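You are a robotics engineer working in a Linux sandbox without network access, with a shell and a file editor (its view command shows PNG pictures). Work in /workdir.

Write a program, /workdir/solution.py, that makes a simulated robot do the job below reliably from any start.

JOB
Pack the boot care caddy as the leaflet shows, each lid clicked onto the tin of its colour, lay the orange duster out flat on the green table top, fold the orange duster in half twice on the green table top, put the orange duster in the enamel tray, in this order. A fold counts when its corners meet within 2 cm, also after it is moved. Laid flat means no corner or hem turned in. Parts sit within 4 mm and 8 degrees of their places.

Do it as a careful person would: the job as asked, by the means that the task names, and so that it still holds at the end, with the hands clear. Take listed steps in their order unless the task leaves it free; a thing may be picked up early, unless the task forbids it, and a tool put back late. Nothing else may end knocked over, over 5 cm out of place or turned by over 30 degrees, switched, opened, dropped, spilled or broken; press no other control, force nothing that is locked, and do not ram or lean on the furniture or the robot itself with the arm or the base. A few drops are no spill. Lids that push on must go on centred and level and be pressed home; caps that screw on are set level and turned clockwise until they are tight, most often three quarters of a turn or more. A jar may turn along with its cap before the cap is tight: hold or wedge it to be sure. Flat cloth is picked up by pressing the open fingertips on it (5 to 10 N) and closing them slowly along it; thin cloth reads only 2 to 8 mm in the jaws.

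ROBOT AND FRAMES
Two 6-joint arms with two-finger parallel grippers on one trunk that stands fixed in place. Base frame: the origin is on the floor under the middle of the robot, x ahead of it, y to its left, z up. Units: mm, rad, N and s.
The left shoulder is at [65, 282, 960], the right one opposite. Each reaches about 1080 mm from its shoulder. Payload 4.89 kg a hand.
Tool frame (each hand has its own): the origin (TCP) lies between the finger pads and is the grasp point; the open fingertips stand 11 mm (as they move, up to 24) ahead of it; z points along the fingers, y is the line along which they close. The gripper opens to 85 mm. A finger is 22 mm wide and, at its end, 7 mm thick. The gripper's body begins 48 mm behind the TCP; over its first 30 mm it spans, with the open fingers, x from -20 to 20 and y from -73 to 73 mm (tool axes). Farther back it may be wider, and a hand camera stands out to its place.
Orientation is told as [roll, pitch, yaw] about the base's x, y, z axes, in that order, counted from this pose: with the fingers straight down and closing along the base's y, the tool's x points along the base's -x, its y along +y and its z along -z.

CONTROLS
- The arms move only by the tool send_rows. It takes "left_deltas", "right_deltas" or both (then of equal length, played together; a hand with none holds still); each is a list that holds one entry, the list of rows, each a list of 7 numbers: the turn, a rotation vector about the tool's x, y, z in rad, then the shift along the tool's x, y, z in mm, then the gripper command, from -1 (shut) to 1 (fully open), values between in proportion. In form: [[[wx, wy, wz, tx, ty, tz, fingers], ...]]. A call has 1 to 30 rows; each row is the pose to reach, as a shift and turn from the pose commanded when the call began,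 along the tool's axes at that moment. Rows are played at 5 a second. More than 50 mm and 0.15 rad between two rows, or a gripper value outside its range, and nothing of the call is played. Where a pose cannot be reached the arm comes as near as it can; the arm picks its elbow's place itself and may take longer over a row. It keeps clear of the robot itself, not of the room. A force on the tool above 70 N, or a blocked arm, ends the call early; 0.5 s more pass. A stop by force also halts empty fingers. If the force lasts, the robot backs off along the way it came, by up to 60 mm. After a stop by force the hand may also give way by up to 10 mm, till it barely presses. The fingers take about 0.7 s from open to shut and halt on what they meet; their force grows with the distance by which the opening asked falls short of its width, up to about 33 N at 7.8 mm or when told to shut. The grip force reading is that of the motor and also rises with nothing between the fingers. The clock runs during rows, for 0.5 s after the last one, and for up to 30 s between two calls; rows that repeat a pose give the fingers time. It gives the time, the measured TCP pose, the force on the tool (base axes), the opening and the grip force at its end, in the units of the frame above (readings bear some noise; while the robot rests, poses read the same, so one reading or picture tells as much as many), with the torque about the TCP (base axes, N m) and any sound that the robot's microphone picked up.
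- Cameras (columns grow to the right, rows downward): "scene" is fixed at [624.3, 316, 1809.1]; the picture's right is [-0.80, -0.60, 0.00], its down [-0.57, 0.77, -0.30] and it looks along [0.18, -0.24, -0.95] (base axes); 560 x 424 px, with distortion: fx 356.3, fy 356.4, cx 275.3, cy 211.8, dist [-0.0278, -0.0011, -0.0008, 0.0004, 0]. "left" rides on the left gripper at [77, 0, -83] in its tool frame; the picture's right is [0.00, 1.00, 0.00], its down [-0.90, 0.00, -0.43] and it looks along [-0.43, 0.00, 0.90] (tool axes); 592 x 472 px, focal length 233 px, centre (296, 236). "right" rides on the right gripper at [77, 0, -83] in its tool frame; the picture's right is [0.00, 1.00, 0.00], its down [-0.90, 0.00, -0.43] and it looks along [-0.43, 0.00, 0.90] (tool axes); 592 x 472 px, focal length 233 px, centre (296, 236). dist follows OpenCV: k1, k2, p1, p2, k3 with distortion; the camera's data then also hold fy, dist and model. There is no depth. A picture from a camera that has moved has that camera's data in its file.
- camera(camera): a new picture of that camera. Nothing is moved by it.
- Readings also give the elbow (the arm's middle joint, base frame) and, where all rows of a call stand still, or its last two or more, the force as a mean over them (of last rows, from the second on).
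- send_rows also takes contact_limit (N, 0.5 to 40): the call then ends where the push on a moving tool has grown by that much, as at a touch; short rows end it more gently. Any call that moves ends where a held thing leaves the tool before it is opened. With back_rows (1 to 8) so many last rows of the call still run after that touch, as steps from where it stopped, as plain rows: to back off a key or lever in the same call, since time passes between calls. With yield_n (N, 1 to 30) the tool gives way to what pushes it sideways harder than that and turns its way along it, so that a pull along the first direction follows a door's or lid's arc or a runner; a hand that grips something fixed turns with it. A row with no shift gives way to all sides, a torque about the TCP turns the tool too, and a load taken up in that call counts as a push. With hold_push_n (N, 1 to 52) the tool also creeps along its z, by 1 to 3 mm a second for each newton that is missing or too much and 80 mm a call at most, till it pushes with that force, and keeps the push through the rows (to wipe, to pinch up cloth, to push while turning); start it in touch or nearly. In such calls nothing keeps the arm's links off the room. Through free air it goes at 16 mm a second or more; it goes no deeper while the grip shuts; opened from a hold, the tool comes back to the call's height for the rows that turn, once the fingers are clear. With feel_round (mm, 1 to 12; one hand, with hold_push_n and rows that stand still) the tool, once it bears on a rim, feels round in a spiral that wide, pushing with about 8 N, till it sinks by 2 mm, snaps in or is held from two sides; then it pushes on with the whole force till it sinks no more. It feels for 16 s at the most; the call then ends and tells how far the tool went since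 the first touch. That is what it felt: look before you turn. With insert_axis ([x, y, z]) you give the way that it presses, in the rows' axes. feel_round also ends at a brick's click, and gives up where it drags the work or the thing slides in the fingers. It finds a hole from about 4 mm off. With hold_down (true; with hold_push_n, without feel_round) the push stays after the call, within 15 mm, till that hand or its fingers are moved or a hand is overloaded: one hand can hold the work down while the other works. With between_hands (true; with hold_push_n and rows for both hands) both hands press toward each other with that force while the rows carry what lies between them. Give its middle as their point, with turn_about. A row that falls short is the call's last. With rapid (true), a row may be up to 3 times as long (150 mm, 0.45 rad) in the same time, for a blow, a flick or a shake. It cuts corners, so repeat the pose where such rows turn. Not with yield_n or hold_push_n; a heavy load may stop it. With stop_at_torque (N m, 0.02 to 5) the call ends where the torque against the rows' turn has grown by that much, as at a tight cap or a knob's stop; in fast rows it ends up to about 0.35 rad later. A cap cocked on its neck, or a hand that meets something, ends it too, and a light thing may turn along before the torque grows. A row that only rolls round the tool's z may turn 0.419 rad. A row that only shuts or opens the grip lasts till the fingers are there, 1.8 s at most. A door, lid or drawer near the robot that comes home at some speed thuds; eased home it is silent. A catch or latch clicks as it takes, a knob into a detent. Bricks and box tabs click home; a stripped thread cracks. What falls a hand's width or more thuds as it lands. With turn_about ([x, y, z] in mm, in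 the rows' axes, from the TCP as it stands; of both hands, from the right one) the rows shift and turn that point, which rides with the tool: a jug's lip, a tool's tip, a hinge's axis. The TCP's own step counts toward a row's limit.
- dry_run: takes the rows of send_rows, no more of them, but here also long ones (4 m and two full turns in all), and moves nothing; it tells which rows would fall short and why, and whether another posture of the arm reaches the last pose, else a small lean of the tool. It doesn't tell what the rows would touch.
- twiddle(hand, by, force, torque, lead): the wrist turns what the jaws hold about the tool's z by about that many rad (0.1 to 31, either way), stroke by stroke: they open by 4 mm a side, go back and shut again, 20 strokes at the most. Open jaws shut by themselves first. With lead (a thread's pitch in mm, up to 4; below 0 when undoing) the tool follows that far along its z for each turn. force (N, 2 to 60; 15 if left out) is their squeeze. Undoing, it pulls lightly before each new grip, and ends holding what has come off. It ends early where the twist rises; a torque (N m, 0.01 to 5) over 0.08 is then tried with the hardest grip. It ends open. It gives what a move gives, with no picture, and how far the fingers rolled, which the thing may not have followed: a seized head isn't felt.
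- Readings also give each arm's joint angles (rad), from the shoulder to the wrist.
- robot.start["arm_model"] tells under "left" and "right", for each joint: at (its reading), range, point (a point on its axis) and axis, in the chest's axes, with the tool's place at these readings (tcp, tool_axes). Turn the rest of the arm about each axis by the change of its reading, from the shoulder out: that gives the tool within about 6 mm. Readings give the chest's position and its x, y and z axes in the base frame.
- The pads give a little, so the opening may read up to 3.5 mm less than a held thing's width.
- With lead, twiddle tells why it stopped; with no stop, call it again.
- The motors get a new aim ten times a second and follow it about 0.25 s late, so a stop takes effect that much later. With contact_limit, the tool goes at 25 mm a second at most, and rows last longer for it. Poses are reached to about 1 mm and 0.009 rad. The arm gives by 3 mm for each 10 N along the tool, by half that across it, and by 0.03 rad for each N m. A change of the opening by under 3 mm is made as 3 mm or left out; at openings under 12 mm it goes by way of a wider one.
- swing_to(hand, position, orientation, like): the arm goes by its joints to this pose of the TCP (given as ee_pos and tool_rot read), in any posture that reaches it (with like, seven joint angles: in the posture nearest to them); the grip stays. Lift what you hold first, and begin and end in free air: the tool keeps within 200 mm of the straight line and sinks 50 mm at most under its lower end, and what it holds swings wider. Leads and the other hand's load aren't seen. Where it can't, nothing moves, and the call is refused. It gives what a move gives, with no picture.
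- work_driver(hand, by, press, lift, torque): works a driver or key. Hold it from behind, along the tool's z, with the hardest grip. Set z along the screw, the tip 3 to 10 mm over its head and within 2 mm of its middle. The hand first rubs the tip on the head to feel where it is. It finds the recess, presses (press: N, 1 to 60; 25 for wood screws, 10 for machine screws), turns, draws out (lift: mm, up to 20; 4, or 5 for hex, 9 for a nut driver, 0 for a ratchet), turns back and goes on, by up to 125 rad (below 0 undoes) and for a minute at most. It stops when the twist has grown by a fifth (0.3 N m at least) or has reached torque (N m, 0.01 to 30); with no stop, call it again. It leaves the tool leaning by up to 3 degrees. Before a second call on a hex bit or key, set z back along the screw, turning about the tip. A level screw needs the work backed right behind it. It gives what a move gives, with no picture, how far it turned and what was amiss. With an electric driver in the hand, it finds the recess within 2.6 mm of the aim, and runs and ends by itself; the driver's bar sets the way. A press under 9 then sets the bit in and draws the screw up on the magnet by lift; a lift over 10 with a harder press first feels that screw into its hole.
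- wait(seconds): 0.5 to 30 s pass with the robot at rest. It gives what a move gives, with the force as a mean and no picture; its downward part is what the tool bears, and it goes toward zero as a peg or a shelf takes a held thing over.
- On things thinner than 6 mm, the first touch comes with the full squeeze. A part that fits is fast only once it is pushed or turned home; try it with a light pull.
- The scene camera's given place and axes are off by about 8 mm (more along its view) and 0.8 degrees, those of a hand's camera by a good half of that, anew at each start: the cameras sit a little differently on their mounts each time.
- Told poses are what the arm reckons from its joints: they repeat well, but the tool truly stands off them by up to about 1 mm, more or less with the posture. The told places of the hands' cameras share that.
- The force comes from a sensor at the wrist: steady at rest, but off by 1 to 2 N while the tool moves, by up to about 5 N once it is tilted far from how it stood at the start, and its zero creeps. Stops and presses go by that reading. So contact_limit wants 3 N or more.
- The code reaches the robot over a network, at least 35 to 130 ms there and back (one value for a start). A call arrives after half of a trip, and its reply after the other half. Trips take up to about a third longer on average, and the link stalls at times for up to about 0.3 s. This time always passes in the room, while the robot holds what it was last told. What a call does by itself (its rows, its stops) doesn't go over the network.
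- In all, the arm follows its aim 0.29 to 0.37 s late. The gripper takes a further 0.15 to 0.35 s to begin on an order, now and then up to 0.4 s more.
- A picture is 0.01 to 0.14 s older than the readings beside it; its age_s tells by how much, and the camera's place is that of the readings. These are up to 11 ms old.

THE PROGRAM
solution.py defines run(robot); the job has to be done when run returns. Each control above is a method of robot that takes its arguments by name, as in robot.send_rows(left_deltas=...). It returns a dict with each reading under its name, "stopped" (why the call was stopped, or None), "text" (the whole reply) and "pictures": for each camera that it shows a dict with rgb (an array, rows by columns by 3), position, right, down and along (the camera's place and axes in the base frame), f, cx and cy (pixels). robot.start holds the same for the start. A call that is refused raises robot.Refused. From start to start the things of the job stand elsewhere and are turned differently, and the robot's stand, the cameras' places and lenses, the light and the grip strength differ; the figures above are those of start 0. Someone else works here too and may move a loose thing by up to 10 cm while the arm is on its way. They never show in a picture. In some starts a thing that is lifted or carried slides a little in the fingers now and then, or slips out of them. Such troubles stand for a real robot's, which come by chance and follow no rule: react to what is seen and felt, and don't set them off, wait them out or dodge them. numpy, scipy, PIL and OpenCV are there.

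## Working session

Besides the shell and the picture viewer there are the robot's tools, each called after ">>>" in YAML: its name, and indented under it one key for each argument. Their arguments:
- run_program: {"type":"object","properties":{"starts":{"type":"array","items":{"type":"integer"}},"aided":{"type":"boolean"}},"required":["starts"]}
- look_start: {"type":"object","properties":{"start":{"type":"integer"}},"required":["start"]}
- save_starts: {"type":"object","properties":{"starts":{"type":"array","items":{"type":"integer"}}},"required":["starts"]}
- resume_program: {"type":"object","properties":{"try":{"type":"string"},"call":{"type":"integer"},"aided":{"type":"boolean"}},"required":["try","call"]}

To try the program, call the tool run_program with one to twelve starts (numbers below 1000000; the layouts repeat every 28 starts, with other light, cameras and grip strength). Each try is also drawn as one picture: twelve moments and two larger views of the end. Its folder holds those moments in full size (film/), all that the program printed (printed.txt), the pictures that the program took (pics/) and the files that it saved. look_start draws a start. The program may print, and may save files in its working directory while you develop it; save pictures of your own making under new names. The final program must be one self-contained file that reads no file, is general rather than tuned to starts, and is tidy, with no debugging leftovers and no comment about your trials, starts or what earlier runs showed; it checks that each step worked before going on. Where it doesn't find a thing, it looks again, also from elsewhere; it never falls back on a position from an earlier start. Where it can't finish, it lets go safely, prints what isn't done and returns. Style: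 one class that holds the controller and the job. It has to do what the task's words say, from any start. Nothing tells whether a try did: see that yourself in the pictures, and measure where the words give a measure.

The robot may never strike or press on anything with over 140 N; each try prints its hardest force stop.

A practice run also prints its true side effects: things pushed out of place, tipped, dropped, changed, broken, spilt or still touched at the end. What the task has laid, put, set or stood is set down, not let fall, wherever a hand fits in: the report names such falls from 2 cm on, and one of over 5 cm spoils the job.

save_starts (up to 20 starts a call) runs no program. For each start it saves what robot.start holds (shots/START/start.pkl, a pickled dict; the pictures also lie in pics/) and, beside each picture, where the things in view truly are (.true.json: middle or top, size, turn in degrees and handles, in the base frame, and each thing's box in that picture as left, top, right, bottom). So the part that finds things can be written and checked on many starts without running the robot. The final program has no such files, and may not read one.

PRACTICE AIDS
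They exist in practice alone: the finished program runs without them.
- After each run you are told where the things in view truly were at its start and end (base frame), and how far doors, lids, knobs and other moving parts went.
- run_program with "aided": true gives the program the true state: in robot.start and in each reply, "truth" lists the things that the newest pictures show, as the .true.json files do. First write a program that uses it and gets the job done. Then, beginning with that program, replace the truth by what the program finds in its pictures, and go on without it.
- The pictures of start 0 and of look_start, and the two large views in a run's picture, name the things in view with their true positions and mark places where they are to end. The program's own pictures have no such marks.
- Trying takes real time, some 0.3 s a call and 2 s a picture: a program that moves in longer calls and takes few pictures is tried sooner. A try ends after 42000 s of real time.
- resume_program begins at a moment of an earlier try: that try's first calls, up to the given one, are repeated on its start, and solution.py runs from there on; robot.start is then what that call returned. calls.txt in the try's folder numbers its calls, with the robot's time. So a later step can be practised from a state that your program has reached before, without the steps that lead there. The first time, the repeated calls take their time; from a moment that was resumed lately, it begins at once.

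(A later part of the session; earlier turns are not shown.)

```bash
cd /workdir && sed -n 1,520p src/f_cloth.py
```

```text
    # ---------------------------------------------------------------- seeing the duster and the tray

    def orange(self, view, places, level):
        """Where a view shows the duster's colour, the caddy apart, and where it shows anything."""
        tone, shown = self.plan_view(view, places, TABLE + level)
        orange = (shown & (self.likeness(tone, "cloth") > 0.5)).astype(np.uint8)
        step = places[1, 0, 0] - places[0, 0, 0]
        margin = 4 if view.camera in self.calibrated else 14
        for name, (position, axes) in self.things.items():
            half_x, half_y, height = np.add(SIZE[shape_of(name)], margin)
            box = position + np.array(list(itertools.product((-half_x, half_x), (-half_y, half_y), (0, height)))) @ axes.T
            shadow = view.eye + (box - view.eye) * (TABLE + level - view.eye[2]) / (box - view.eye)[:, 2:]
            if name != TRAY:
                hull = cv2.convexHull(((shadow[:, 1::-1] - places[0, 0, ::-1]) / step).astype(np.int32))
                cv2.fillConvexPoly(orange, hull, 0)
        return cv2.medianBlur(orange, 3), shown

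    def silhouette(self, view, centre, level=2.0):
        """The outline of the duster as a view shows it, counter-clockwise, with a point every millimetre."""
        places = self.grid(centre, 340, 1)
        orange, shown = self.orange(view, places, level)
        local = (places @ self.table.axes[:2, :2])
        orange *= np.all((local > self.table.low - 25) & (local < self.table.high), -1)
        contours, _ = cv2.findContours(orange, cv2.RETR_EXTERNAL, cv2.CHAIN_APPROX_NONE)
        contour = max(contours, key=cv2.contourArea, default=None)
        if contour is None or cv2.contourArea(contour) < 10000:
            return None
        contour = contour[:, 0, ::-1]
        cut = ndimage.binary_dilation(np.pad(~shown[1:-1, 1:-1], 1, constant_values=True), iterations=3)
        rim = ndimage.gaussian_filter1d(places[0, 0] + contour, 1.5, axis=0, mode="wrap")
        area = cv2.contourArea(rim.astype(np.float32), oriented=True)
        rim = np.concatenate([rim, rim[:1]])[::int(np.sign(area))]
        walked = np.concatenate([[0], np.cumsum(np.linalg.norm(np.diff(rim, axis=0), axis=1))])
        rim = np.stack([np.interp(np.arange(int(walked[-1])), walked, rim[:, k]) for k in (0, 1)], 1)
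        moments = cv2.moments(rim.astype(np.float32))
        return SimpleNamespace(rim=rim, area=abs(area), cut=cut[tuple(contour.T)].sum() > 8, view=view,
                               centre=np.array([moments["m10"], moments["m01"]]) / moments["m00"])

    def spot_duster(self, views):
        """Where the views show the largest patch of the duster's colour on the table."""
        places = self.grid((700, 0), 900, 5)
        local = places @ self.table.axes[:2, :2]
        inside = np.all((local > self.table.low) & (local < self.table.high - 20), -1)
        patches = []
        for view in views:
            labels, count = ndimage.label(self.orange(view, places, 15)[0] * inside)
            patches += [places[labels == label + 1] for label in range(count)]
        largest = max(patches, key=len, default=[])
        return largest.mean(0) if len(largest) > 250 else None

    def see_duster(self):
        """Looks at the duster from above until all of it is in the picture, searching the table if need be."""
        spots = self.table_spots()[::3]
        for attempt in range(8):
            if self.duster is None:
                spot = spots[attempt % len(spots)]
                hand = "left" if spot[1] > -100 else "right"
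                self.park(OTHER[hand])
                self.duster = self.spot_duster([self.look_at(hand, spot, 420, opening=85), self.look("scene")])
                continue
            hand = self.packer if np.linalg.norm(self.duster - self.shoulder(self.packer)[:2]) < 995 else OTHER[self.packer]
            target = at(self.duster + 25 * unit(self.shoulder(hand)[:2] - self.duster), TABLE)
            self.park(OTHER[hand])
            seen = self.silhouette(self.look_at(hand, target, 340 + 25 * min(attempt, 3), opening=85), target)
            self.dbg_cloth(seen)  #DBG
            self.duster = seen and seen.centre
            if seen and (not seen.cut or attempt > 2):
                return seen
        raise RuntimeError("the duster is not to be seen")

    def fit_tray(self, view, pose):
        """Fits the tray to a view, allowing for a camera that sits higher or lower than it is told."""
        fit = self.fit(view, TRAY, pose, self.level_freedoms("tray", 10), slight=[(0, 0, 25, 0, 0, 0)])
        self.dbg_tray(fit)  #DBG
        if fit and fit.support > 0.6 and fit.shown > 0.7 and abs(fit.pose[0][2] - TABLE) < 20:
            fit.pose = at(fit.pose[0], TABLE), fit.pose[1]
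            return fit

    def see_tray(self, views):
        """Finds the tray, going to look at the likeliest places of it in the views.
        A camera that sees it for the first time is calibrated on it."""
        guesses = [guess for view in views for guess in self.guess_blocks(view, TRAY, (700, 0), 700)
                   if self.on_table(guess[1], -60)]
        places = [self.things[TRAY][0]] if TRAY in self.things else []
        places += [guess[1] for guess in sorted(guesses, key=lambda guess: -guess[0])[:3]]
        for place in places + self.table_spots()[::2]:
            for _ in range(2):
                hand = "left" if place[1] > 0 else "right"
                self.park(OTHER[hand])
                view = self.look_at(hand, place, 340, opening=85)
                guesses = [guess for guess in self.guess_blocks(view, TRAY, place, 330) if self.on_table(guess[1], -60)]
                if not guesses:
                    break
                score, place, yaw = guesses[0]
                fits = [self.fit_tray(view, (place, spin(yaw + quarter))) for quarter in (0, np.pi / 2)]
                fit = min(filter(None, fits), key=lambda fit: fit.error, default=None)
                if score > 0.5 and fit:
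                    if hand not in self.calibrated:
                        fits = [fit] + [self.fit_tray(self.look_at(hand, place, 280, twist), fit.pose) for twist in (-1.3, 1.3)]
                        self.calibrate(hand, [(TRAY, fit) for fit in fits if fit])
                        self.aim(view)
                        fit = self.fit_tray(view, fit.pose) or fit
                    self.things[TRAY] = fit.pose
                    return view
        raise RuntimeError("the tray is not to be seen")

    def outside_tray(self, places):
        """How far places lie outside the tray's rim."""
        position, axes = self.things[TRAY]
        return (abs((places - position[:2]) @ axes[:2, :2]) - SIZE["tray"][:2]).max(-1)

    @staticmethod
    def corner(rim, index):
        """The tip of the outline near a point of it, and the directions of the edges after and before."""
        lines = []
        for way in (1, -1):
            points = rim[(index + way * np.arange(8, 45)) % len(rim)]
            direction = np.linalg.svd(points - points.mean(0))[2][0]
            lines.append((points.mean(0), direction * np.sign(direction @ (points[-1] - points[0]))))
        (first, after), (second, before) = lines
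        tip = first + after * np.linalg.lstsq(np.stack([after, -before], 1), second - first, rcond=None)[0][0]
        blunt = np.linalg.norm(rim - tip, axis=1).min()
        angle = (heading(before) - heading(after)) % (2 * np.pi)
        return SimpleNamespace(tip=tip if blunt < 6 else rim[index], index=index, blunt=blunt, angle=angle,
                               inward=toward(heading(after) + angle / 2))

    def outermost(self, seen, direction):
        return self.corner(seen.rim, np.argmax(seen.rim @ direction)).tip

    def corners(self, rim):
        """The outline's corners, in their order."""
        ahead, behind = np.roll(rim, -18, 0) - rim, rim - np.roll(rim, 18, 0)
        bend = wrap(heading(ahead.T) - heading(behind.T))
        sharpest = (bend == ndimage.maximum_filter1d(bend, 45, mode="wrap")) & (bend > 0.6)
        found = [self.corner(rim, index) for index in np.flatnonzero(sharpest)]
        return [corner for corner in found if corner.angle < 2.3 and depth_in(rim, corner.tip + 55 * corner.inward) > 12]

    # ---------------------------------------------------------------- choosing where to work

    def find_edge(self, views):
        """Measures the line of the table's front edge closely."""
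        table = self.table
        places = (np.arange(table.low[0], table.high[0], 6)[:, None, None] * table.axes[:2, 0]
                  + (table.low[1] + np.arange(-30, 30, 0.5))[:, None] * table.axes[:2, 1])
        points = []
        for view in views:
            tone, shown = self.plan_view(view, places, TABLE)
            green = self.likeness(tone, "table") > 0.5
            change = np.linalg.norm(ndimage.gaussian_filter1d(tone, 3, axis=1, order=1), axis=-1)
            clean = shown.all(1) & green[:, -20:].all(1) & ~green[:, :20].any(1) & (self.likeness(tone, "cloth") < 0.5).all(1)
            points += list(places[clean, change[clean].argmax(1)])
        self.P('edge points', len(points), table.low[1], np.degrees(heading(table.axes[:, 1])))  #DBG
        if len(points) > 30:
            along, point = cv2.fitLine(np.float32(points), cv2.DIST_L1, 0, 0.01, 0.001).reshape(2, 2)
            table.axes = spin(heading(along * np.sign(along @ table.axes[:2, 0])))
            table.low[1] = point @ table.axes[:2, 1]
            self.P('edge', table.low[1], np.degrees(heading(table.axes[:, 1])), np.percentile(points @ table.axes[:2, 1], (10, 30, 70, 90)))  #DBG

    def map_ground(self, views):
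        """Maps how far each place is from the end of the bare table, and from things that stand on it."""
        places = self.grid((700, 0), 900, 4)
        bare = ndimage.binary_closing(self.bare_table(views, places), iterations=3)
        for name in (CADDY, TRAY):
            position, axes = self.things[name]
            bare &= distance_to(shape_of(name), (np.dstack([places, 0 * bare + TABLE + 9]) - position) @ axes) > 0
        local = places @ self.table.axes[:2, :2]
        self.table.low[1] = np.percentile(local[bare][:, 1], 0.4)
        clear = bare | (local[..., 1] < self.table.low[1] + 12) & (local[..., 1] > self.table.low[1] - 200)
        self.ground = places, *(4 * (ndimage.distance_transform_edt(free) - ndimage.distance_transform_edt(~free))
                                for free in (bare, clear))

    def leeway(self, points):
        """For each set of points, how far it stays from the end of the bare table, and from things."""
        places, *layers = self.ground
        spots = np.moveaxis(points - places[0, 0], -1, 0) / 4
        return [ndimage.map_coordinates(layer, spots, order=1, mode="nearest").min(-1) for layer in layers]

    def site(self, lying, passing, hands, facing):
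        """The best origin and heading for a lay, whose points must lie on the bare table or pass clear of things
        or be reached by a hand. It should head so far round from straight away from the robot."""
        places, bare, _ = self.ground
        origins = places[(bare > 30) & (np.linalg.norm(places, axis=-1) < 1050)][::3]
        best = None
        for yaw in heading(self.table.axes[:, 0]) + np.radians(np.arange(0, 360, 5)):
            askew = abs(wrap(yaw - facing - heading(origins.T)))
            near, askew = origins[askew < 0.8], askew[askew < 0.8]
            if not len(near):
                continue

            def placed(points):
                return near[:, None] + np.array(points) @ spin(yaw)[:2, :2].T

            cost = 25 * askew ** 2
            for room, enough in ((self.leeway(placed(passing))[1], 20), (self.leeway(placed(lying))[0], 30)):
                cost += 0.5 * np.maximum(enough - room, 0) + 3 * np.maximum(10 - room, 0)
            for hand, points in hands.items():
                far = np.linalg.norm(placed(points) - self.shoulder(hand)[:2], axis=-1)
                cost += (np.maximum(abs(far - 620) - 180, 0) ** 2).sum(1) / 1200
            if best is None or cost.min() < best[0]:
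                best = cost.min(), near[cost.argmin()], toward(yaw)
        self.P('site', best[0], best[1], np.degrees(heading(best[2])))  #DBG
        return best[1:]

    def make_room(self):
        """Pushes the caddy back by a little, and square to the table's edge, with the sides of both fingers."""
        hand, (position, axes), back = self.packer, self.things[CADDY], self.table.axes[:, 1]
        depth = min(38, self.table.back - 105 - position @ back)
        goal = position + (depth - 58 - 10) * back + 13 * UP
        start = goal - (depth + 12 + 60 * abs(axes[:, 0] @ back)) * back
        stance = heading(back), 0.35 * np.cross(back, UP)
        self.sweep({hand: (start + 130 * UP, *stance)}, {hand: (start + 20 * UP, *stance)}, opening=85, settle=1)
        self.sweep({hand: (start - 14 * UP + 14 * 0.35 * back, *stance)}, {hand: (goal - 14 * UP + 14 * 0.35 * back, *stance)},
                   contact_limit=25)
        self.dbg2('pushed')  #DBG
        self.sweep({hand: (goal - 25 * back, *stance)}, {hand: (goal - 40 * back + 110 * UP, *stance)})
        self.things[CADDY] = position + depth * back, self.table.axes * ((1, 1, 1) if axes[:, 1] @ back > 0 else (-1, -1, 1))
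        self.things.update({name: self.seat(name) for name in self.packed})
        view = self.look_at(hand, self.things[CADDY][0], 260, opening=85)
        self.see_caddy(view, {name: self.seat(name) for name in self.packed})

    def choose_bench(self):
        """Chooses the place on the table where the duster is to be laid out; tells how much room it leaves."""
        back, half = self.table.axes[:, 1], SHEET / 2
        middle = 0.6 * self.things[CADDY][0] + 0.4 * self.things[TRAY][0]
        middle += back * (self.table.low[1] + 190 - middle @ back)
        views = [self.look_at(self.packer, middle, 420, twist, opening=85) for twist in (-0.9, 0.9)]
        self.map_ground(views)
        self.find_edge(views)
        ahead, aside = self.table.axes[:2, 1], -self.table.axes[:2, 0]
        edges = self.table.low[1] * ahead + np.arange(-900, 900, 4)[:, None] * aside
        room = self.leeway(edges[:, None] + patch((35, SHEET + 7), (-half, half)) @ (ahead, aside))[0]
        cost = 0.5 * np.maximum(30 - room, 0) + 3 * np.maximum(10 - room, 0)
        for (hand, side), along in itertools.product(SIDE.items(), (0, 270)):
            far = np.linalg.norm(edges + along * ahead + side * 120 * aside - self.shoulder(hand)[:2], axis=-1)
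            cost += np.maximum(abs(far - 620) - 180, 0) ** 2 / 1200
        edge = edges[cost.argmin()]
        centre = edge + (half + 7) * ahead
        self.bench = SimpleNamespace(edge=edge, centre=centre, ahead=ahead, aside=aside,
                                     facing=snap(heading(centre), heading(ahead)))
        self.P('bench', edge, cost.min(), room[cost.argmin()])  #DBG
        return room[cost.argmin()]
< truncated lines 243-277 >
        now = {}
        for hand in stations[0]:
            lean, yaw = split(self.pose(hand)[1])
            place, goal = stations[0][hand][:2]
            likely = self.posture(hand, self.pose(hand))[2] - self.posture(hand, (place, tool_axes(goal)))[2]
            now[hand] = self.tip(hand), goal - likely - wrap(goal - yaw - likely), lean
        dense = {hand: [] for hand in now}
        for start, goal in zip((now,) + stations, stations):
            for hand, share in itertools.product(now, np.linspace(0, 1, 240)):
                tip, yaw, lean = (a + share * (b - a) for a, b in zip(start[hand], goal[hand]))
                dense[hand].append(self.leaned(hand, tip, turn(lean) @ tool_axes(yaw)))
        effort = np.max([[max(np.linalg.norm(b[0] - a[0]) / step, np.linalg.norm(b[1] - a[1]) / 0.17)
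                          for a, b in zip(poses, poses[1:])] for poses in dense.values()], 0).cumsum()
        picks = 1 + np.searchsorted(effort, np.linspace(0, effort[-1], int(effort[-1]) + 2)[1:] - 1e-9)
        picks = np.concatenate([picks, np.full(settle, picks[-1])])
        return self.play({hand: [(*poses[pick], self.opening[hand] if opening is None else float(opening))
                                 for pick in picks] for hand, poses in dense.items()}, **options)

    def stances(self, hand, place, inward, swing, opening):
        """The ways in which a hand can stand with its fingers in a row along a direction and turn by swing afterwards."""
        ways = []
        for flip, pitch in itertools.product((-1, 1), np.radians(np.arange(-40, 41, 5))):
            yaw = heading(inward) + flip * np.pi / 2
            axes = tool_axes(yaw, pitch)
            tip = at(place + 7 * np.clip(6 * pitch, -1, 1) * toward(yaw), TABLE + 11 * abs(np.sin(pitch)))
            pose = tip - fingertip(0) * axes[:, 2], axes
            rolls = [self.posture(hand, (pose[0], tool_axes(yaw + share * swing)))[2] for share in (0, 0.5, 1)]
            room = self.room(pose, opening, self.things)
            if self.reaches(hand, pose, 6) and max(np.abs(rolls)) < 2.6 and np.ptp(rolls) < abs(swing) + 0.1 and room > 0:
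                cost = 40 * abs(pitch) + max(np.abs(rolls)) + 2 * max(8 - room, 0)
                ways.append(SimpleNamespace(cost=cost, tip=tip, pose=pose, yaw=yaw, flip=flip, pitch=pitch))
        return sorted(ways, key=lambda way: way.cost)

    def touch_down(self, spots, opening, force, clear=20.0):
        """Presses the fingertips of one hand or both on cloth. A spot is the place between the fingers,
        the direction of their row, and how far the hand is to turn afterwards. Gives the stances taken."""
        best = None
        for ways in itertools.product(*(self.stances(hand, *spot, opening) for hand, spot in spots.items())):
            cost = sum(way.cost for way in ways)
            if best is None or cost < best[0]:
                gap = self.gap({hand: way.pose for hand, way in zip(spots, ways)})
                cost += 0.4 * max(45 - gap, 0)
                if gap > 20 and (best is None or cost < best[0]):
                    best = cost, dict(zip(spots, ways))
        self.dbg_spots(spots, best)  #DBG
        if best is None:
            raise RuntimeError("the hands cannot get at the duster")

        def above(height):
            return {hand: (way.tip + height * UP, way.yaw, split(way.pose[1])[0]) for hand, way in best[1].items()}

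        for hand in sorted(spots, key=lambda hand: np.linalg.norm(self.tip(hand)[:2] - spots[hand][0])):
            self.sweep({hand: above(135)[hand]}, step=45, opening=opening)
        self.sweep(above(clear), settle=1)
        self.sweep(above(4), contact_limit=6)
        self.play({hand: [(*self.pose(hand), opening)] * 4 for hand in spots}, hold_push_n=force)
        return best[1]

    def rise(self, hands):
        self.play({hand: [(*self.within_reach(hand, raised(self.pose(hand), rise)), self.opening[hand])
                          for rise in (10, 25, 50, 85, 125)] for hand in hands})

    def pinch(self, hand, place, inward, opening, drift, swing=0.0, twist=0.0, force=6.0, clear=20.0):
        """Pinches cloth with the fingers' row twisted so far from a direction. While they close, the hand drifts
        by a share of their way: at a half, the inner finger stays where it is. If it catches nothing, it rises again."""
        way = self.touch_down({hand: (place, toward(heading(inward) + twist), swing)}, opening, force, clear)[hand]
        self.dbg2('pressed')  #DBG
        drift = drift * at(inward, 0)
        if self.gap({hand: (way.pose[0] + opening * drift, way.pose[1])}) < 16:
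            drift = np.zeros(3)
        for _ in range(6):
            opening, (position, axes) = min(opening, self.width(hand)), self.pose(hand)
            widths = [*np.arange(opening, 2.5, -4.0)[1:], 0, 0, 0]
            if not self.play({hand: [(position + (opening - width) * drift, axes, width) for width in widths]}, hold_push_n=force):
                break
        self.dbg2('pinched')  #DBG
        self.pinched[hand] = way.flip * np.pi / 2 + twist
        if not 1.4 < self.width(hand) < 25:
            self.play({hand: [(*raised(self.pose(hand), 8), 0.0)]})
            self.let_go([hand])
        return hand in self.pinched

    def check_grip(self):
        if any(self.width(hand) < 0.7 for hand in self.pinched):
            raise RuntimeError("the duster is not in the fingers")

    def inward(self, hand):
        """The heading from a pinching hand into the cloth."""
        return split(self.pose(hand)[1])[1] - self.pinched[hand]

    def let_go(self, hands):
        self.play({hand: [(*self.pose(hand), opening) for opening in (15.0, 30.0, 40.0, 40.0, 40.0)] for hand in hands})
        for hand in hands:
            del self.pinched[hand]
        self.rise(hands)

    def carry(self, *stations, **options):
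        """Leads the pinching hands through stations: {hand: (place, heading of the pinch)}. They turn as far
        as the wrists allow, and two hands lean away from each other as far as the arms need."""
        yaws, full = {hand: split(self.pose(hand)[1])[1] for hand in stations[0]}, []
        neutral = {}
        for hand, yaw in yaws.items():
            _, bearing, roll, _ = self.posture(hand, (self.tip(hand), tool_axes(yaw)))
            neutral[hand] = yaw + roll - bearing
        for station in stations:
            for hand, (place, inward) in station.items():
                middle = neutral[hand] + self.posture(hand, (place, DOWNWARD))[1]
                yaws[hand] = np.clip(yaws[hand] + wrap(inward + self.pinched[hand] - yaws[hand]), middle - 2.7, middle + 2.7)
            leans = dict.fromkeys(station, np.zeros(3))
            for lean in np.arange(0, 0.6, 0.06) if len(station) == 2 else ():
                apart = heading(station["left"][0] - station["right"][0])
                leans = {hand: pointing(apart, -side * lean) for hand, side in SIDE.items()}
                if self.gap({hand: self.leaned(hand, station[hand][0], turn(leans[hand]) @ tool_axes(yaws[hand]))
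                             for hand in SIDE}) > 30:
                    break
            full.append({hand: (place, yaws[hand], leans[hand]) for hand, (place, _) in station.items()})
        stopped = self.sweep(*full, **options)
        self.check_grip()
        if stopped and "contact_limit" not in options:
            raise RuntimeError(stopped)
        return stopped

    def span(self):
        return (self.tip("left") - self.tip("right"))[:2] if len(self.pinched) == 2 else np.zeros(2)

    def hang(self, place, height, across, inwards):
        """Lifts the duster so high and takes it to a place, with the line from the right hand to the left one
        heading across, and the pinches on these headings."""
        hands, span = list(self.pinched), self.span()
        middle, half = np.mean([self.tip(hand)[:2] for hand in hands], 0), np.linalg.norm(span) / 2
        swing = wrap(across - heading(span)) if half else 0.0
        before = {hand: self.inward(hand) for hand in hands}
        turns = {hand: swing + (wrap(inwards[hand] - swing - before[hand]) if hand in inwards else 0) for hand in hands}

        def station(share, level):
            return {hand: (at(middle + share * (place - middle) + SIDE[hand] * half * toward(heading(span) + share * swing),
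                              TABLE + level), before[hand] + share * turns[hand]) for hand in hands}

        self.carry(station(0, 100), step=20)
        self.carry(*[station(share, height) for share in np.linspace(0, 1, 5)], settle=2)

    def lay(self, origin, direction, course, slack=0.0):
        """Leads the hanging duster along a course of distances from an origin and heights over the table."""
        span = self.span() - slack * unit(self.span())
        self.carry(*[{hand: (at(origin + along * direction + SIDE[hand] * span / 2, TABLE + height), self.inward(hand))
                      for hand in self.pinched} for along, height in course], step=25, settle=1)
        self.dbg2('laid')  #DBG

    def glide(self, places, pivot, course, force=5.0, apart=0.0):
        """Slides and turns the duster under the shut fingertips of both hands, which press on these places and
        draw apart by so much. The course lists where the pivot goes and how far the duster has turned by then."""
        across = heading(places["left"] - places["right"])
        self.touch_down({hand: (place, toward(across + np.pi / 2), course[-1][1]) for hand, place in places.items()}, 0.0, force)
        steps = [(pivot, 0.0)]
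        for goal, swing in course + course[-1:]:
            start, turned = steps[-1]
            count = int(max(np.linalg.norm(goal - start) / 15, abs(swing - turned) / 0.1)) + 1
            steps += [(start + share * (goal - start), turned + share * (swing - turned))
                      for share in np.arange(1, count + 1) / count]
        tracks = {}
        for hand, side in SIDE.items():
            position, axes = self.pose(hand)
            pivots = np.linspace(pivot, pivot - side * apart / 2 * toward(across), len(steps) - 1)
            tracks[hand] = [(at(place, 0) + spin(swing) @ (position - at(origin, 0)), spin(swing) @ axes, 0.0)
                            for (place, swing), origin in zip(steps[1:], pivots)]
        try:
            self.play(tracks, hold_push_n=force)
            self.dbg2('glided')  #DBG
            self.duster = course[-1][0]
        finally:
            self.rise(places)

    # ---------------------------------------------------------------- opening the duster out

    def pin(self, hand, place, direction, opening, force=20):
        """Holds something down at a place with the fingertips, which lean toward a heading to leave the other hand room."""
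        stance = direction, pointing(direction, 0.55)
        tip = at(place, TABLE + 5) + (fingertip(0) - fingertip(opening)) * (turn(stance[1]) @ -UP)
        self.sweep({hand: (tip + at(-50 * toward(direction), 140), *stance)}, {hand: (tip + 20 * UP, *stance)},
                   opening=opening, step=45, settle=1)
        self.sweep({hand: (tip - 6 * UP, *stance)}, contact_limit=5)
        self.press(hand, force, 5, hold_down=True)
        self.dbg2('pinned')  #DBG

    def handholds(self, hand, seen, attempt):
        """Places to pinch the duster, with the direction of the fingers' row: a third of the way along
        a hem where a corner lies open, else at the tips of the heap."""
        corners = sorted(self.corners(seen.rim), key=lambda corner: np.linalg.norm(corner.tip - self.bench.edge))
        holds = []
        for corner, way in itertools.product(corners, (1, -1)) if attempt % 3 else ():
            hem = seen.rim[(corner.index + way * np.arange(120)) % len(seen.rim)] - corner.tip
            inward = way * toward(heading(hem[-1]) + np.pi / 2)
            if abs(corner.angle - np.pi / 2) < 0.25 and abs(hem @ inward).max() < 7:
                holds.append((corner.tip + 95 * unit(hem[-1]) + 22 * inward, unit(hem[-1]), 0.0))
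        holds += [(corner.tip + 42 * corner.inward, corner.inward, 0.5) for corner in corners if self.outside_tray(corner.tip) > 20]
        holds.append((seen.centre, self.bench.aside, 0.0))
        return [hold for hold in holds
                if self.stances(hand, *hold[:2], 0.0, 46) and (hold[0] - self.bench.edge) @ self.bench.ahead > 30]

    def lift_heap(self, seen, attempt):
        """Pinches the heaped duster and draws it up clear of the table; gives the hand.
        The other one holds the tray down where the cloth may have caught on its rim."""
        hand = min(SIDE, key=lambda hand: np.linalg.norm(seen.centre - self.shoulder(hand)[:2]))
        self.park(OTHER[hand])
        holds = self.handholds(hand, seen, attempt)
        if not holds:
            raise RuntimeError("the hands cannot get at the duster")
        place, along, drift = holds[attempt // 2 % len(holds)]
        tray = self.things[TRAY][0]
        caught = (self.outside_tray(seen.rim).min() < 15 and np.linalg.norm(place - tray[:2]) > 110
                  and np.linalg.norm(tray - self.shoulder(OTHER[hand])) < 1110)
        if caught:
            self.sweep({hand: (at(place, TABLE + 160), 0.0, np.zeros(3))}, step=45)
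            outward = unit((tray - self.shoulder(OTHER[hand]))[:2])
            self.pin(OTHER[hand], tray[:2] - 25 * outward, heading(outward), 0, 35)
        if not self.pinch(hand, place, along, 46, drift, clear=45):
            raise RuntimeError("the duster was not caught")
        place = self.tip(hand)
        self.carry({hand: (at(place, TABLE + 170), self.inward(hand))}, step=18)
        self.carry({hand: (at(place, TABLE + 400), self.inward(hand))})
        if caught:
            self.move(OTHER[hand], raised(self.pose(OTHER[hand]), 60))
        self.park(OTHER[hand])
        return hand

    def trail(self, end, direction, length):
        """Drags out on the table a duster that hangs by up to length, until the hands are at the end."""
        self.lay(end, direction, [(-length - 70, length + 15), (10 - length, length - 35), (-20, 22), (0, 12)])
        self.duster = end - direction * length / 2

    def give_way(self, hand, place):
        """Leans a pinching hand so that the other one has room over a place."""
        tip, yaw = self.tip(hand), split(self.pose(hand)[1])[1]

        def worth(lean):
            pose = self.leaned(hand, tip, turn(lean) @ tool_axes(yaw))
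            gap = min(self.gap({hand: pose, OTHER[hand]: self.leaned(OTHER[hand], at(place, TABLE + height), DOWNWARD)})
                      for height in (0, 135))
            return self.room(pose, 0, self.things) > 5, min(gap, 110) - 20 * np.linalg.norm(lean)

        lean = max((pointing(angle, size) for angle in np.arange(8) * np.pi / 4 for size in (0, 0.25, 0.5)), key=worth)
        self.P('give way', lean * 10, worth(lean), worth(0 * lean))  #DBG
        self.sweep({hand: (tip, yaw, lean)})
```

```bash
cd /workdir && sed -n 243,278p src/f_cloth.py; echo ......; sed -n 520,931p src/f_cloth.py
```

```text
    def prepare_bench(self):
        """Finds the tray and the duster, and clears a place to work."""
        self.park(self.packer)
        views = [self.look("scene")]
        views.append(self.see_tray(views))
        self.duster = self.spot_duster(views)
        self.park(OTHER[self.packer])
        if self.choose_bench() < 14:
            self.make_room()
            self.choose_bench()

    # ---------------------------------------------------------------- handling cloth

    def tip(self, hand):
        """Where a hand's fingertips are when they are shut."""
        position, axes = self.pose(hand)
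        return position + fingertip(0) * axes[:, 2]

    def leaned(self, hand, tip, axes):
        """The tool's pose with its shut fingertips at a place, leaning outward as far as the arm needs."""
        outward = np.cross(unit((tip - self.shoulder(hand)) * (1, 1, 0)), UP)
        lean, change = 0.0, 1.2
        for _ in range(10):
            tool = turn(lean * outward) @ axes
            pose = tip - fingertip(0) * tool[:, 2], tool
            short = self.posture(hand, pose)[0] > 806
            if not short and lean == 0:
                break
            change /= 2
            lean += change if short else -change
        return pose

    def sweep(self, *stations, step=35.0, opening=None, settle=0, **options):
        """Leads the fingertips of one hand or both through stations: {hand: (place, yaw, lean)}."""
        now = {}
......
        self.sweep({hand: (tip, yaw, lean)})

    def pinch_trailing(self, hand, expected, drags, swing):
        """With the other hand still holding, finds the corner that trails farthest behind the places from which
        the duster was dragged, and pinches it: lightly at first, for one layer, then harder and the other way across.
        Tells whether it did: a duster that already lies well open is left alone."""
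        self.give_way(OTHER[hand], expected)
        seen = self.silhouette(self.look_at(hand, at(expected, TABLE), 300, opening=85), expected)
        self.dbg_cloth(seen)  #DBG
        if seen is None:
            raise RuntimeError("the duster's corner is not to be seen")
        if seen.area > 0.62 * SHEET ** 2:
            return False
        lags = np.linalg.norm(seen.rim[:, None] - drags, axis=-1)
        corner = self.corner(seen.rim, np.argmax(lags.sum(1) + 3 * np.minimum(lags[:, 0], 150)))
        if np.linalg.norm(corner.tip - expected) > 50:
            self.give_way(OTHER[hand], corner.tip + 40 * corner.inward)
        for twist, opening, force in ((0, 40, 3.5), (0, 48, 6.0), (np.pi / 2, 48, 6.0), (0, 72, 6.0)):
            if self.pinch(hand, corner.tip + (18 + opening / 2) * corner.inward, corner.inward, opening,
                          0.0 if twist else 0.5, swing, twist, force):
                return True
        raise RuntimeError("the duster's corner was not caught")

    def take_hem(self, seen, attempt):
        """Gets two neighbouring corners of the heaped duster into the hands, unless it opens out on the way.
        Dragged from any point, it trails a corner; dragged from that corner and that point, it trails the next.
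        This goes on while a hand holds several layers."""
        older = self.lift_heap(seen, attempt)
        end, direction = self.site(patch((-340, -200), (-50, 50)), patch((-440, 30), (-100, 100)),
                                   {older: [(0, 0), (-400, 0)], OTHER[older]: [(-280, 0)]}, SIDE[older] * 1.3)
        self.carry({older: (at(end - 420 * direction, TABLE + 390), self.inward(older))}, settle=2)
        self.trail(end, direction, 350)
        if not self.pinch_trailing(OTHER[older], end - 280 * direction, [end], 0.0):
            return False
        for lap in range(4):
            side = SIDE[older]
            direction = self.bench.facing - (0.6 if lap else 0.4) * side
            end = self.bench.centre + 80 * toward(direction)
            self.hang(end - 315 * toward(direction), 285, direction + np.pi / 2, {})
            self.trail(end, toward(direction), 245)
            drags = [self.tip(OTHER[older])[:2], self.tip(older)[:2]]
            self.let_go([older])
            if not self.pinch_trailing(older, drags[0] - 230 * toward(direction - 0.5 * side), drags, -0.5 * side):
                return False
            older = OTHER[older]
            if self.width(older) < 2.9 and self.width(OTHER[older]) < (2.9 if lap < 2 else 3.7):
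                break
        return True

    def spread(self):
        """Stretches the duster between two neighbouring corners and lays it out toward the robot."""
        forward, leftward = toward(self.bench.facing), toward(self.bench.facing + np.pi / 2)
        place, length = self.bench.centre + 118 * forward, SHEET - 50
        self.hang(place, length + 45, heading(leftward), {hand: heading(-side * leftward) for hand, side in SIDE.items()})
        self.carry({hand: (at(place + side * 115 * leftward, TABLE + length + 45), self.inward(hand))
                    for hand, side in SIDE.items()}, contact_limit=4)
        self.dbg2('taut')  #DBG
        self.lay(place, forward, [(0, length + 12), (-90, length - 45), (-220, 22)], slack=6)
        self.let_go(list(SIDE))
        self.duster = self.bench.centre

    # ---------------------------------------------------------------- smoothing the duster

    def frame(self, seen):
        """The rectangle round the outline that is square to its straight stretches: its axes nearest to the bench's,
        its sides and how much of it the duster fills."""
        chords = heading((np.roll(seen.rim, -15, 0) - np.roll(seen.rim, 15, 0)).T)
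        yaws = heading(self.bench.ahead) + np.radians(np.arange(-45, 45, 0.5))
        yaw = yaws[np.exp(12 * np.cos(4 * (chords - yaws[:, None]))).sum(1).argmax()]
        axes = spin(yaw)[:2, :2]
        low, high = (seen.rim @ axes).min(0), (seen.rim @ axes).max(0)
        depth, width = high - low
        return SimpleNamespace(yaw=yaw, ahead=axes[:, 0], aside=axes[:, 1], centre=axes @ (low + high) / 2,
                               depth=depth, width=width, fill=seen.area / depth / width)

    def hem(self, seen, facing):
        """Where the hem that faces this way belongs: points along it, how far the duster stays from each,
        and how sharply the cloth is shaded where a flap turned over on top would lie."""
        axes = spin(facing)[:2, :2]
        low, high = np.percentile(seen.rim @ axes, (7, 93), axis=0)
        points = np.linspace((low[0] + SHEET, low[1]), (low[0] + SHEET, high[1]), 25) @ axes.T
        lack = np.array([max(-depth_in(seen.rim, point), 0) for point in points])
        places = self.grid(seen.centre, 200, 2)
        out, along = np.moveaxis(places @ axes, -1, 0)
        depth = np.interp(along, (points @ axes)[:, 1], lack)
        inside = cv2.fillPoly(np.zeros(out.shape, np.uint8), [((seen.rim - places[0, 0])[:, ::-1] / 2).astype(np.int32)], 1)
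        band = ndimage.binary_erosion(inside, iterations=5) & (depth > 0.3 * lack.max()) & (low[0] + SHEET - out < 2 * depth + 25)
        shading = ndimage.gaussian_gradient_magnitude(self.plan_view(seen.view, places, TABLE + 2)[0][..., 2], 0.7) / 2
        return SimpleNamespace(facing=facing, points=points, lack=lack, shading=np.percentile(np.append(shading[band], 0), 96))

    @staticmethod
    def on_cloth(seen, place):
        """A place, drawn toward the duster's middle until it lies well within the outline."""
        return next((spot for spot in np.linspace(place, seen.centre, 30) if depth_in(seen.rim, spot) > 22), seen.centre)

    def turn_round(self, seen, middle, swing, force=5.0):
        """Turns the duster about a middle where it has room for that, and takes that middle to the bench's."""
        bench = self.bench
        spots = bench.centre + patch((-66, 0), (-90, 90)) @ (bench.ahead, bench.aside)
        swept = np.concatenate([(seen.rim[::10] - middle) @ spin(-share * swing)[:2, :2] for share in np.linspace(0, 1, 9)])
        bare, clear = self.leeway(spots[:, None] + swept)
        row = toward(bench.facing + np.pi / 2 - swing / 2)
        places = {hand: self.on_cloth(seen, seen.centre + side * 105 * row) for hand, side in SIDE.items()}
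        nearest = min((place - middle) @ spin(-share * swing)[:2, :2] @ bench.ahead for place in places.values() for share in (0, 1))
        spot = spots[np.argmin(np.maximum(12 - clear, 0) + 0.05 * np.maximum(-bare, 0)
                               + 0.1 * np.linalg.norm(spots - bench.centre, axis=1)
                               + 5 * np.maximum(18 - nearest - (spots - bench.edge) @ bench.ahead, 0))]
        self.P('detour', spot - bench.centre)  #DBG
        self.glide(places, middle, [(spot, 0.0), (spot, swing), (bench.centre, swing)], force)
        self.tried = [(facing + swing, method) for facing, method in self.tried]

    def wipe(self, seen, frame, hem):
        """Slides most of the duster out over the table's edge and back, which unrolls what is tucked under it."""
        edge, ahead = self.bench.edge, self.bench.ahead
        pivot = hem.points.mean(0) + SHEET / 2 * frame.ahead
        places = {hand: self.on_cloth(seen, pivot + 85 * frame.ahead + side * (frame.width / 2 - 40) * frame.aside)
                  for hand, side in SIDE.items()}
        swing = wrap(heading(ahead) - frame.yaw)
        out = edge + (25 - min((place - pivot) @ frame.ahead for place in places.values())) * ahead
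        self.glide(places, pivot, [(out, swing), (out, swing), (self.bench.centre, swing)],
                   apart=np.clip(SHEET - frame.width, 0, 25))

    def comb(self, seen, frame, hem):
        """Pins one side of the duster and passes the other hand's fingertips outward just above it,
        which unrolls what is turned over on top."""
        outward, points, lack = toward(hem.facing), hem.points, hem.lack
        hand = "left" if wrap(hem.facing - self.bench.facing) > 0 else "right"
        pin = self.on_cloth(seen, points.mean(0) - (SHEET - 25) * outward)
        self.pin(OTHER[hand], pin, hem.facing, 85)
        lanes = [lane for lane in range(0, len(points), 6) if lack[max(lane - 3, 0):lane + 4].max() > 0.25 * lack.max()]
        for lane in sorted(lanes, key=lambda lane: lack[lane]):
            start = pin + 100 * outward + 0.6 * (points[lane] - points.mean(0))
            way = unit(points[lane] - start)
            yaw = heading(way) - SIDE[hand] * np.pi / 2
            end = points[lane] + 15 * way
            while self.room(self.leaned(hand, at(end, TABLE + 3), tool_axes(yaw)), 0, self.things) < 5 < (end - start) @ way:
                end = end - 3 * way

            def station(place, height):
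                return {hand: (at(place, TABLE + height), yaw, np.zeros(3))}

            self.dbg_spots({hand: ((start + end) / 2, (end - start) / 46)}, None)  #DBG
            self.sweep(station(start, 50), station(start, 12), step=45, opening=0, settle=1)
            self.sweep(station(start + 5 * way, 3.2), station(end, 3.2), step=13, settle=1)
            self.sweep(station(end, 55))
        self.rise(SIDE)

    def smooth(self, seen):
        """Works on the side of the duster that lacks most, in a way that has not been tried there since it last grew.
        The side is turned to the robot for wiping and to the left or right for combing. Tells whether a way was left."""
        frame, bench, ways = self.frame(seen), self.bench, []
        if seen.area > self.largest + 0.015 * SHEET ** 2:
            self.largest, self.tried = seen.area, [way for way in self.tried[-1:] if way[1] == self.wipe]
        for facing in frame.yaw + np.arange(4) * np.pi / 2:
            hem = self.hem(seen, facing)
            flaw, on_top = np.ptp(hem.lack) + hem.lack.mean(), ramp(hem.shading, 0.025, 0.05)
            self.P(' side', round(np.degrees(wrap(facing))), round(flaw, 1), round(100 * hem.shading, 1), hem.lack[::3].round())  #DBG
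            for method, goal, odds in ((self.wipe, heading(-bench.ahead), 1.0),
                                       (self.comb, bench.facing + np.pi / 2, 0.4 + 0.8 * on_top),
                                       (self.comb, bench.facing - np.pi / 2, 0.4 + 0.8 * on_top)):
                swing = wrap(goal - facing)
                if flaw > 5 and not any(method == used and abs(wrap(facing - faced)) < 0.8 for faced, used in self.tried):
                    ways.append((odds * flaw / (1 + 0.25 * abs(swing)), hem, swing, method))
        if not ways:
            return False
        _, hem, swing, method = max(ways, key=lambda way: way[0])
        goal = hem.facing + swing
        self.tried.append((hem.facing, method))
        for _ in range(3):
            middle = hem.points.mean(0) - SHEET / 2 * toward(hem.facing)
            self.P('SMOOTH', method.__name__, round(np.degrees(wrap(hem.facing))), 'swing', round(np.degrees(swing)), self.bench.centre - middle)  #DBG
            if abs(swing) < 0.35 and np.linalg.norm(self.bench.centre - middle) < (90 if method == self.wipe else 40):
                method(seen, frame, hem)
                break
            swing = np.clip(swing, -1.7, 1.7)
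            self.turn_round(seen, middle, swing)
            seen = self.see_duster()
            if self.lies_flat(seen):
                break
            frame = self.frame(seen)
            hem = self.hem(seen, snap(hem.facing + swing, frame.yaw))
            swing = wrap(goal - hem.facing)
        return True

    def lies_flat(self, seen):
        """Tells whether the duster shows its full size and four sharp corners."""
        tips = np.array([corner.tip for corner in self.corners(seen.rim) if corner.blunt < 6])
        return len(tips) == 4 and seen.area > 0.94 * SHEET ** 2 and all(
            np.linalg.norm(tips - np.roll(tips, step, 0), axis=1).min() > 0.955 * SHEET * np.sqrt(step) for step in (1, 2))

    def square_up(self, seen):
        frame = self.frame(seen)
        self.turn_round(seen, frame.centre, wrap(heading(self.bench.ahead) - frame.yaw))

    def flatten(self, seen):
        if self.lies_flat(seen):
            self.square_up(seen)
        elif seen.area < 0.56 * SHEET ** 2 or not self.smooth(seen):
            self.largest, self.tried = 0.0, []
            if self.take_hem(seen, next(self.lifts)):
                self.spread()

    # ---------------------------------------------------------------- folding

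    def present(self, seen, length, jut):
        """Slides the duster, which is about so long, until its near side juts out evenly over the table's edge.
        Gives how it is seen then, and its length."""
        bench, frame = self.bench, self.frame(seen)
        length = max(np.ptp(np.percentile(seen.rim @ frame.ahead, (5, 95))), length - 3)
        goal = bench.edge + (length / 2 - jut - 4 * (self.misses % 3)) * bench.ahead
        for _ in range(4):
            frame = self.frame(seen)
            middle = frame.centre + frame.ahead * (np.percentile((seen.rim - frame.centre) @ frame.ahead, 95) - length / 2)
            swing = wrap(heading(bench.ahead) - frame.yaw)
            self.P('present', length, goal - middle, np.degrees(swing))  #DBG
            if abs((goal - middle) @ bench.ahead) + abs(swing) * frame.width / 2 < 6 and abs((goal - middle) @ bench.aside) < 40:
                return seen, length
            self.glide({hand: middle + (60 - length / 2) * frame.ahead + side * max(0.37 * frame.width, 52) * frame.aside
                        for hand, side in SIDE.items()}, middle, [(goal, swing)], 10.0)
            seen = self.see_duster()
        raise RuntimeError("the duster does not slide into place")

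    @staticmethod
    def jaw(hand, direction, lean, toe):
        """The yaw and lean of a hand that leans toward a heading with one finger over the other,
        toed in by an angle and with its camera on the outer side."""
        yaw = direction - SIDE[hand] * np.pi / 2
        tilt, turned = split(turn(pointing(direction, lean)) @ tool_axes(yaw, toe))
        return yaw + wrap(turned - yaw), tilt

    def clasp(self, seen, toes, inset, layers):
        """Takes the jutting corners by their faces, so far in from the duster's sides: the lower finger scoops
        them up and stays where it is while the upper one comes down. Gives the places of the fingertips."""
        edge, ahead, aside = self.bench.edge, self.bench.ahead, self.bench.aside
        along, across = ((seen.rim - edge) @ np.transpose([ahead, aside])).T
        across = across[(along > 0) & (along < 25)]
        places = {hand: edge - (2.5 + 10 * abs(toe)) * ahead + SIDE[hand] * ((SIDE[hand] * across).max() - inset) * aside
                  for hand, toe in toes.items()}

        def station(out, height, opening):
            stances = {}
            for hand, toe in toes.items():
                yaw, tilt = self.jaw(hand, heading(ahead), leans[hand], toe)
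                axes = turn(tilt) @ tool_axes(yaw)
                middle = axes @ (0, opening / 2 * np.sign(axes[2, 1]), fingertip(0) - fingertip(opening))
                stances[hand] = at(places[hand] - out * ahead, TABLE + height) + middle, yaw, tilt
            return stances

        def within_reach(hand, tip, yaw, tilt):
            return self.reaches(hand, self.leaned(hand, tip, turn(tilt) @ tool_axes(yaw)))

        leans = dict.fromkeys(toes, 1.25)
        for hand in toes:
            while leans[hand] > 0.9 and not within_reach(hand, *station(42, -38, 64)[hand]):
                leans[hand] -= 0.05
        self.P('clasp', places, leans)  #DBG
        self.sweep(station(42, 80, 64), step=45, opening=64)
        self.sweep(station(42, -38, 64), station(12, -38, 64), settle=1)
        self.sweep(station(-2, -36, 64), station(7, -22, 64), station(10, -8, 64), station(0, -2, 64), step=7, settle=1)
        self.dbg_peek(toes, 'scooped')  #DBG
        for opening in (48, 32, 16):
            self.sweep(station(0, -2, opening), opening=opening, settle=1)
        self.sweep(station(0, 1, 0), opening=0, settle=3)
        self.dbg2('clasped')  #DBG
        if min(self.width(hand) for hand in toes) < layers - 0.3:
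            self.misses += 1
            self.sweep(station(0, -2, 16), opening=16, settle=3)
            self.sweep(station(42, -2, 16), station(42, 140, 16), step=20)
            raise RuntimeError("the duster's corners were not caught")
        self.pinched = {hand: -SIDE[hand] * np.pi / 2 for hand in toes}
        return places

    def fold(self, seen, layers):
        """Lifts the duster by its near corners, drapes it back on the table with the other two toward the robot,
        and lays the ones it holds on those."""
        edge, ahead, aside = self.bench.edge, self.bench.ahead, self.bench.aside
        seen, length = self.present(seen, SHEET, 26)
        toes = {hand: np.clip(0.25 - side * wrap(heading(edge) - heading(ahead)) / 4, -0.1, 0.28 * layers) for hand, side in SIDE.items()}
        places, low = self.clasp(seen, toes, 16, layers), 12 + 8 * max(toes.values())

        def lead(*course, **options):
            self.sweep(*[{hand: (at(places[hand] + along * ahead, TABLE + height), *self.jaw(hand, heading(ahead), lean, toe))
                          for hand, toe in toes.items()} for along, height, lean in course], **options)
            self.check_grip()

        lead((5, 60, 0.9), (0, 150, 0.4), (-38, 304, 0.1), step=25, settle=2)
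        lead((-38, 195, 0.1), (60, 168, 0), (222, 137, 0), step=22, settle=1)
        lead((187, 107, 0.3), (142, 66, 0.7), step=15, settle=2)
        shifts = []
        for hand, side in SIDE.items():
            below = self.silhouette(self.look(hand), places[hand], 5.0)
            self.dbg_cloth(below)  #DBG
            if below:
                shifts.append(self.outermost(below, side * aside - ahead) - self.outermost(seen, side * aside + ahead) + length * ahead)
        self.P('shifts', shifts)  #DBG
        shifts = [shift for shift in shifts if np.linalg.norm(shift - 70 * ahead) < 45]
        if not shifts:
            raise RuntimeError("the duster's lower corners are not to be seen")
        row = places["left"] - places["right"]
        middle = places["right"] + row / 2 + np.mean(shifts, 0) @ (np.outer(ahead, ahead) + 0.5 * np.outer(aside, aside))
        row = np.linalg.norm(row) * unit(row + shifts[0] - shifts[-1])
        places = {hand: middle + side * row / 2 for hand, side in SIDE.items()}
        lead((10, 35, 0.9), (0, low, 1.0), step=12, settle=2)
        self.dbg_peek(toes, 'over')  #DBG
        self.pinched.clear()
        lead((0, low + 3, 1.0), opening=14, settle=3)
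        lead((-34, low + 5, 1.0), step=9)
        lead((-40, 140, 0.6))
        self.duster = middle + 50 * ahead

    def fold_first(self, seen):
        frame = self.frame(seen)
        if abs(wrap(heading(self.bench.ahead) - frame.yaw)) > 0.2 or np.linalg.norm(frame.centre - self.bench.centre) > 70:
            return self.square_up(seen)
        self.loose = heading(-self.bench.ahead)
        self.fold(seen, 1)

    def tray_hand(self):
        return min(SIDE, key=lambda hand: np.linalg.norm(self.things[TRAY][0] - self.shoulder(hand)))

    def fold_second(self, seen):
        """Turns the folded duster's loose hems to the side of the hand that will stow it; once they are there, folds it."""
        frame = self.frame(seen)
        self.loose = snap(self.loose, frame.yaw + np.pi / 2 * (frame.depth > frame.width), 2)
        swing = wrap(heading(SIDE[self.tray_hand()] * self.bench.aside) - self.loose)
        if abs(swing) < 0.2:
            return self.fold(seen, 2)
        self.turn_round(seen, frame.centre, swing, 8.0)
        self.loose += swing

    def stow(self, seen):
        """Lifts the folded duster by its four corners and lays it down along a diagonal of the tray."""
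        self.see_tray([])
        seen, _ = self.present(seen, SHEET / 2, 31)
        hand, (tray, axes) = self.tray_hand(), self.things[TRAY]
        self.park(OTHER[hand])
        place = self.clasp(seen, {hand: 0.5}, 20, 4)[hand]
        diagonal = heading(self.bench.ahead - SIDE[hand] * self.bench.aside)

        def stations(origin, direction, *course):
            return [{hand: (at(origin[:2] + along * toward(direction), TABLE + height),
                            *self.jaw(hand, direction, lean, -0.18))} for along, height, lean in course]

        def strain(direction):
            tip, yaw, tilt = stations(tray, direction, (100, 225, 0))[0][hand]
            reach, _, roll, _ = self.posture(hand, (tip + fingertip(0) * UP, turn(tilt) @ tool_axes(yaw)))
            return max(reach - 806, 0) / 60 + abs(direction - diagonal) + 9 * (abs(roll) > 2.7)

        direction = min(diagonal + wrap(heading(axes[:, 0]) + np.arange(1, 8, 2) * np.pi / 4 - diagonal), key=strain)
        self.P('stow', np.degrees([diagonal, direction]), strain(direction))  #DBG
        self.sweep(*stations(place, diagonal, (10, 60, 0.8), (60, 150, 0.3), (80, 225, 0)),
                   *stations(tray, direction, (100, 225, 0)), step=23, settle=3)
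        self.check_grip()
        self.dbg_peek([hand], 'hang')  #DBG
        self.sweep(*stations(tray, direction, (112, 192, 0), (78, 180, 0.35), (23, 150, 0.8), (-32, 95, 1.1), (-67, 40, 1.12)),
                   step=15, settle=2)
        self.dbg_peek([hand], 'laid')  #DBG
        self.pinched.clear()
        self.grip(hand, 16, 4)
        self.sweep(*stations(tray, direction, (-108, 58, 1.12)), step=9)
        self.sweep(*stations(tray, direction, (-110, 140, 0.6)))
        self.duster = tray[:2]

    def progress(self, seen, before):
        """How many of the duster's four steps are seen to be done, when so many were before the last move."""
        frame = self.frame(seen)
        short, long = sorted((frame.depth, frame.width))
        juts = ((seen.rim - self.bench.edge) @ self.bench.ahead).min() < -5
        outside = self.outside_tray(seen.rim)
        corners = self.corners(seen.rim)  #DBG
        self.P('frame', round(np.degrees(heading(frame.ahead)), 1), round(frame.depth), round(frame.width), 'area', round(seen.area / 900, 1), 'fill', round(frame.fill, 3), 'blunt', np.array([c.blunt for c in corners]), np.degrees([c.angle for c in corners]).round(), 'juts' * bool(juts), round(outside.max()))  #DBG
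        if self.lies_flat(seen) and not juts or before == 1 and seen.area > (0.87 if juts else 0.92) * SHEET ** 2:
            return 1
        if before and short < 170 and long > 265 and frame.fill > 0.9:
            return 2
        if before > 1 and long < 180 and frame.fill > 0.85 and (outside.min() > 0 or outside.max() < 10):
            return 3 if outside.min() > 0 else 4
        return 0

    def put_down(self):
        """After a mishap, lays down on the bench whatever the hands still hold."""
        for hand in [hand for hand in self.pinched if self.width(hand) < 0.7]:
            self.let_go([hand])
            self.park(hand)
        if self.pinched:
            edge, ahead = self.bench.edge, self.bench.ahead
            middle = np.mean([self.tip(hand) for hand in self.pinched], 0)
            height, self.duster = middle[2] - TABLE, middle[:2]
            if height > 30 or (middle[:2] - edge) @ ahead < 50:
                self.lay(middle[:2], ahead, [(0, max(height, 70))])
                self.lay(edge, ahead, [(110, max(height, 70)), (190, 15)])
                self.duster = self.bench.centre
            self.let_go(list(self.pinched))

    def finish_duster(self):
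        """Takes the duster through its four steps, each time by what is seen; gives how many are done."""
        steps, done = (self.flatten, self.fold_first, self.fold_second, self.stow), 0
        for _ in range(ROUNDS):
            try:
                self.put_down()
                if self.bench is None:
                    self.prepare_bench()
                seen = self.see_duster()
                done = self.progress(seen, done)
                self.dbg_round(done)  #DBG
                if done == len(steps):
                    break
                steps[done](seen)
            except (RuntimeError, self.robot.Refused) as trouble:
                print("Trying again:", trouble)
                self.P('TROUBLE', trouble, traceback.format_exc().count('\n'), [f.name for f in traceback.extract_tb(trouble.__traceback__)])  #DBG
        return done
```

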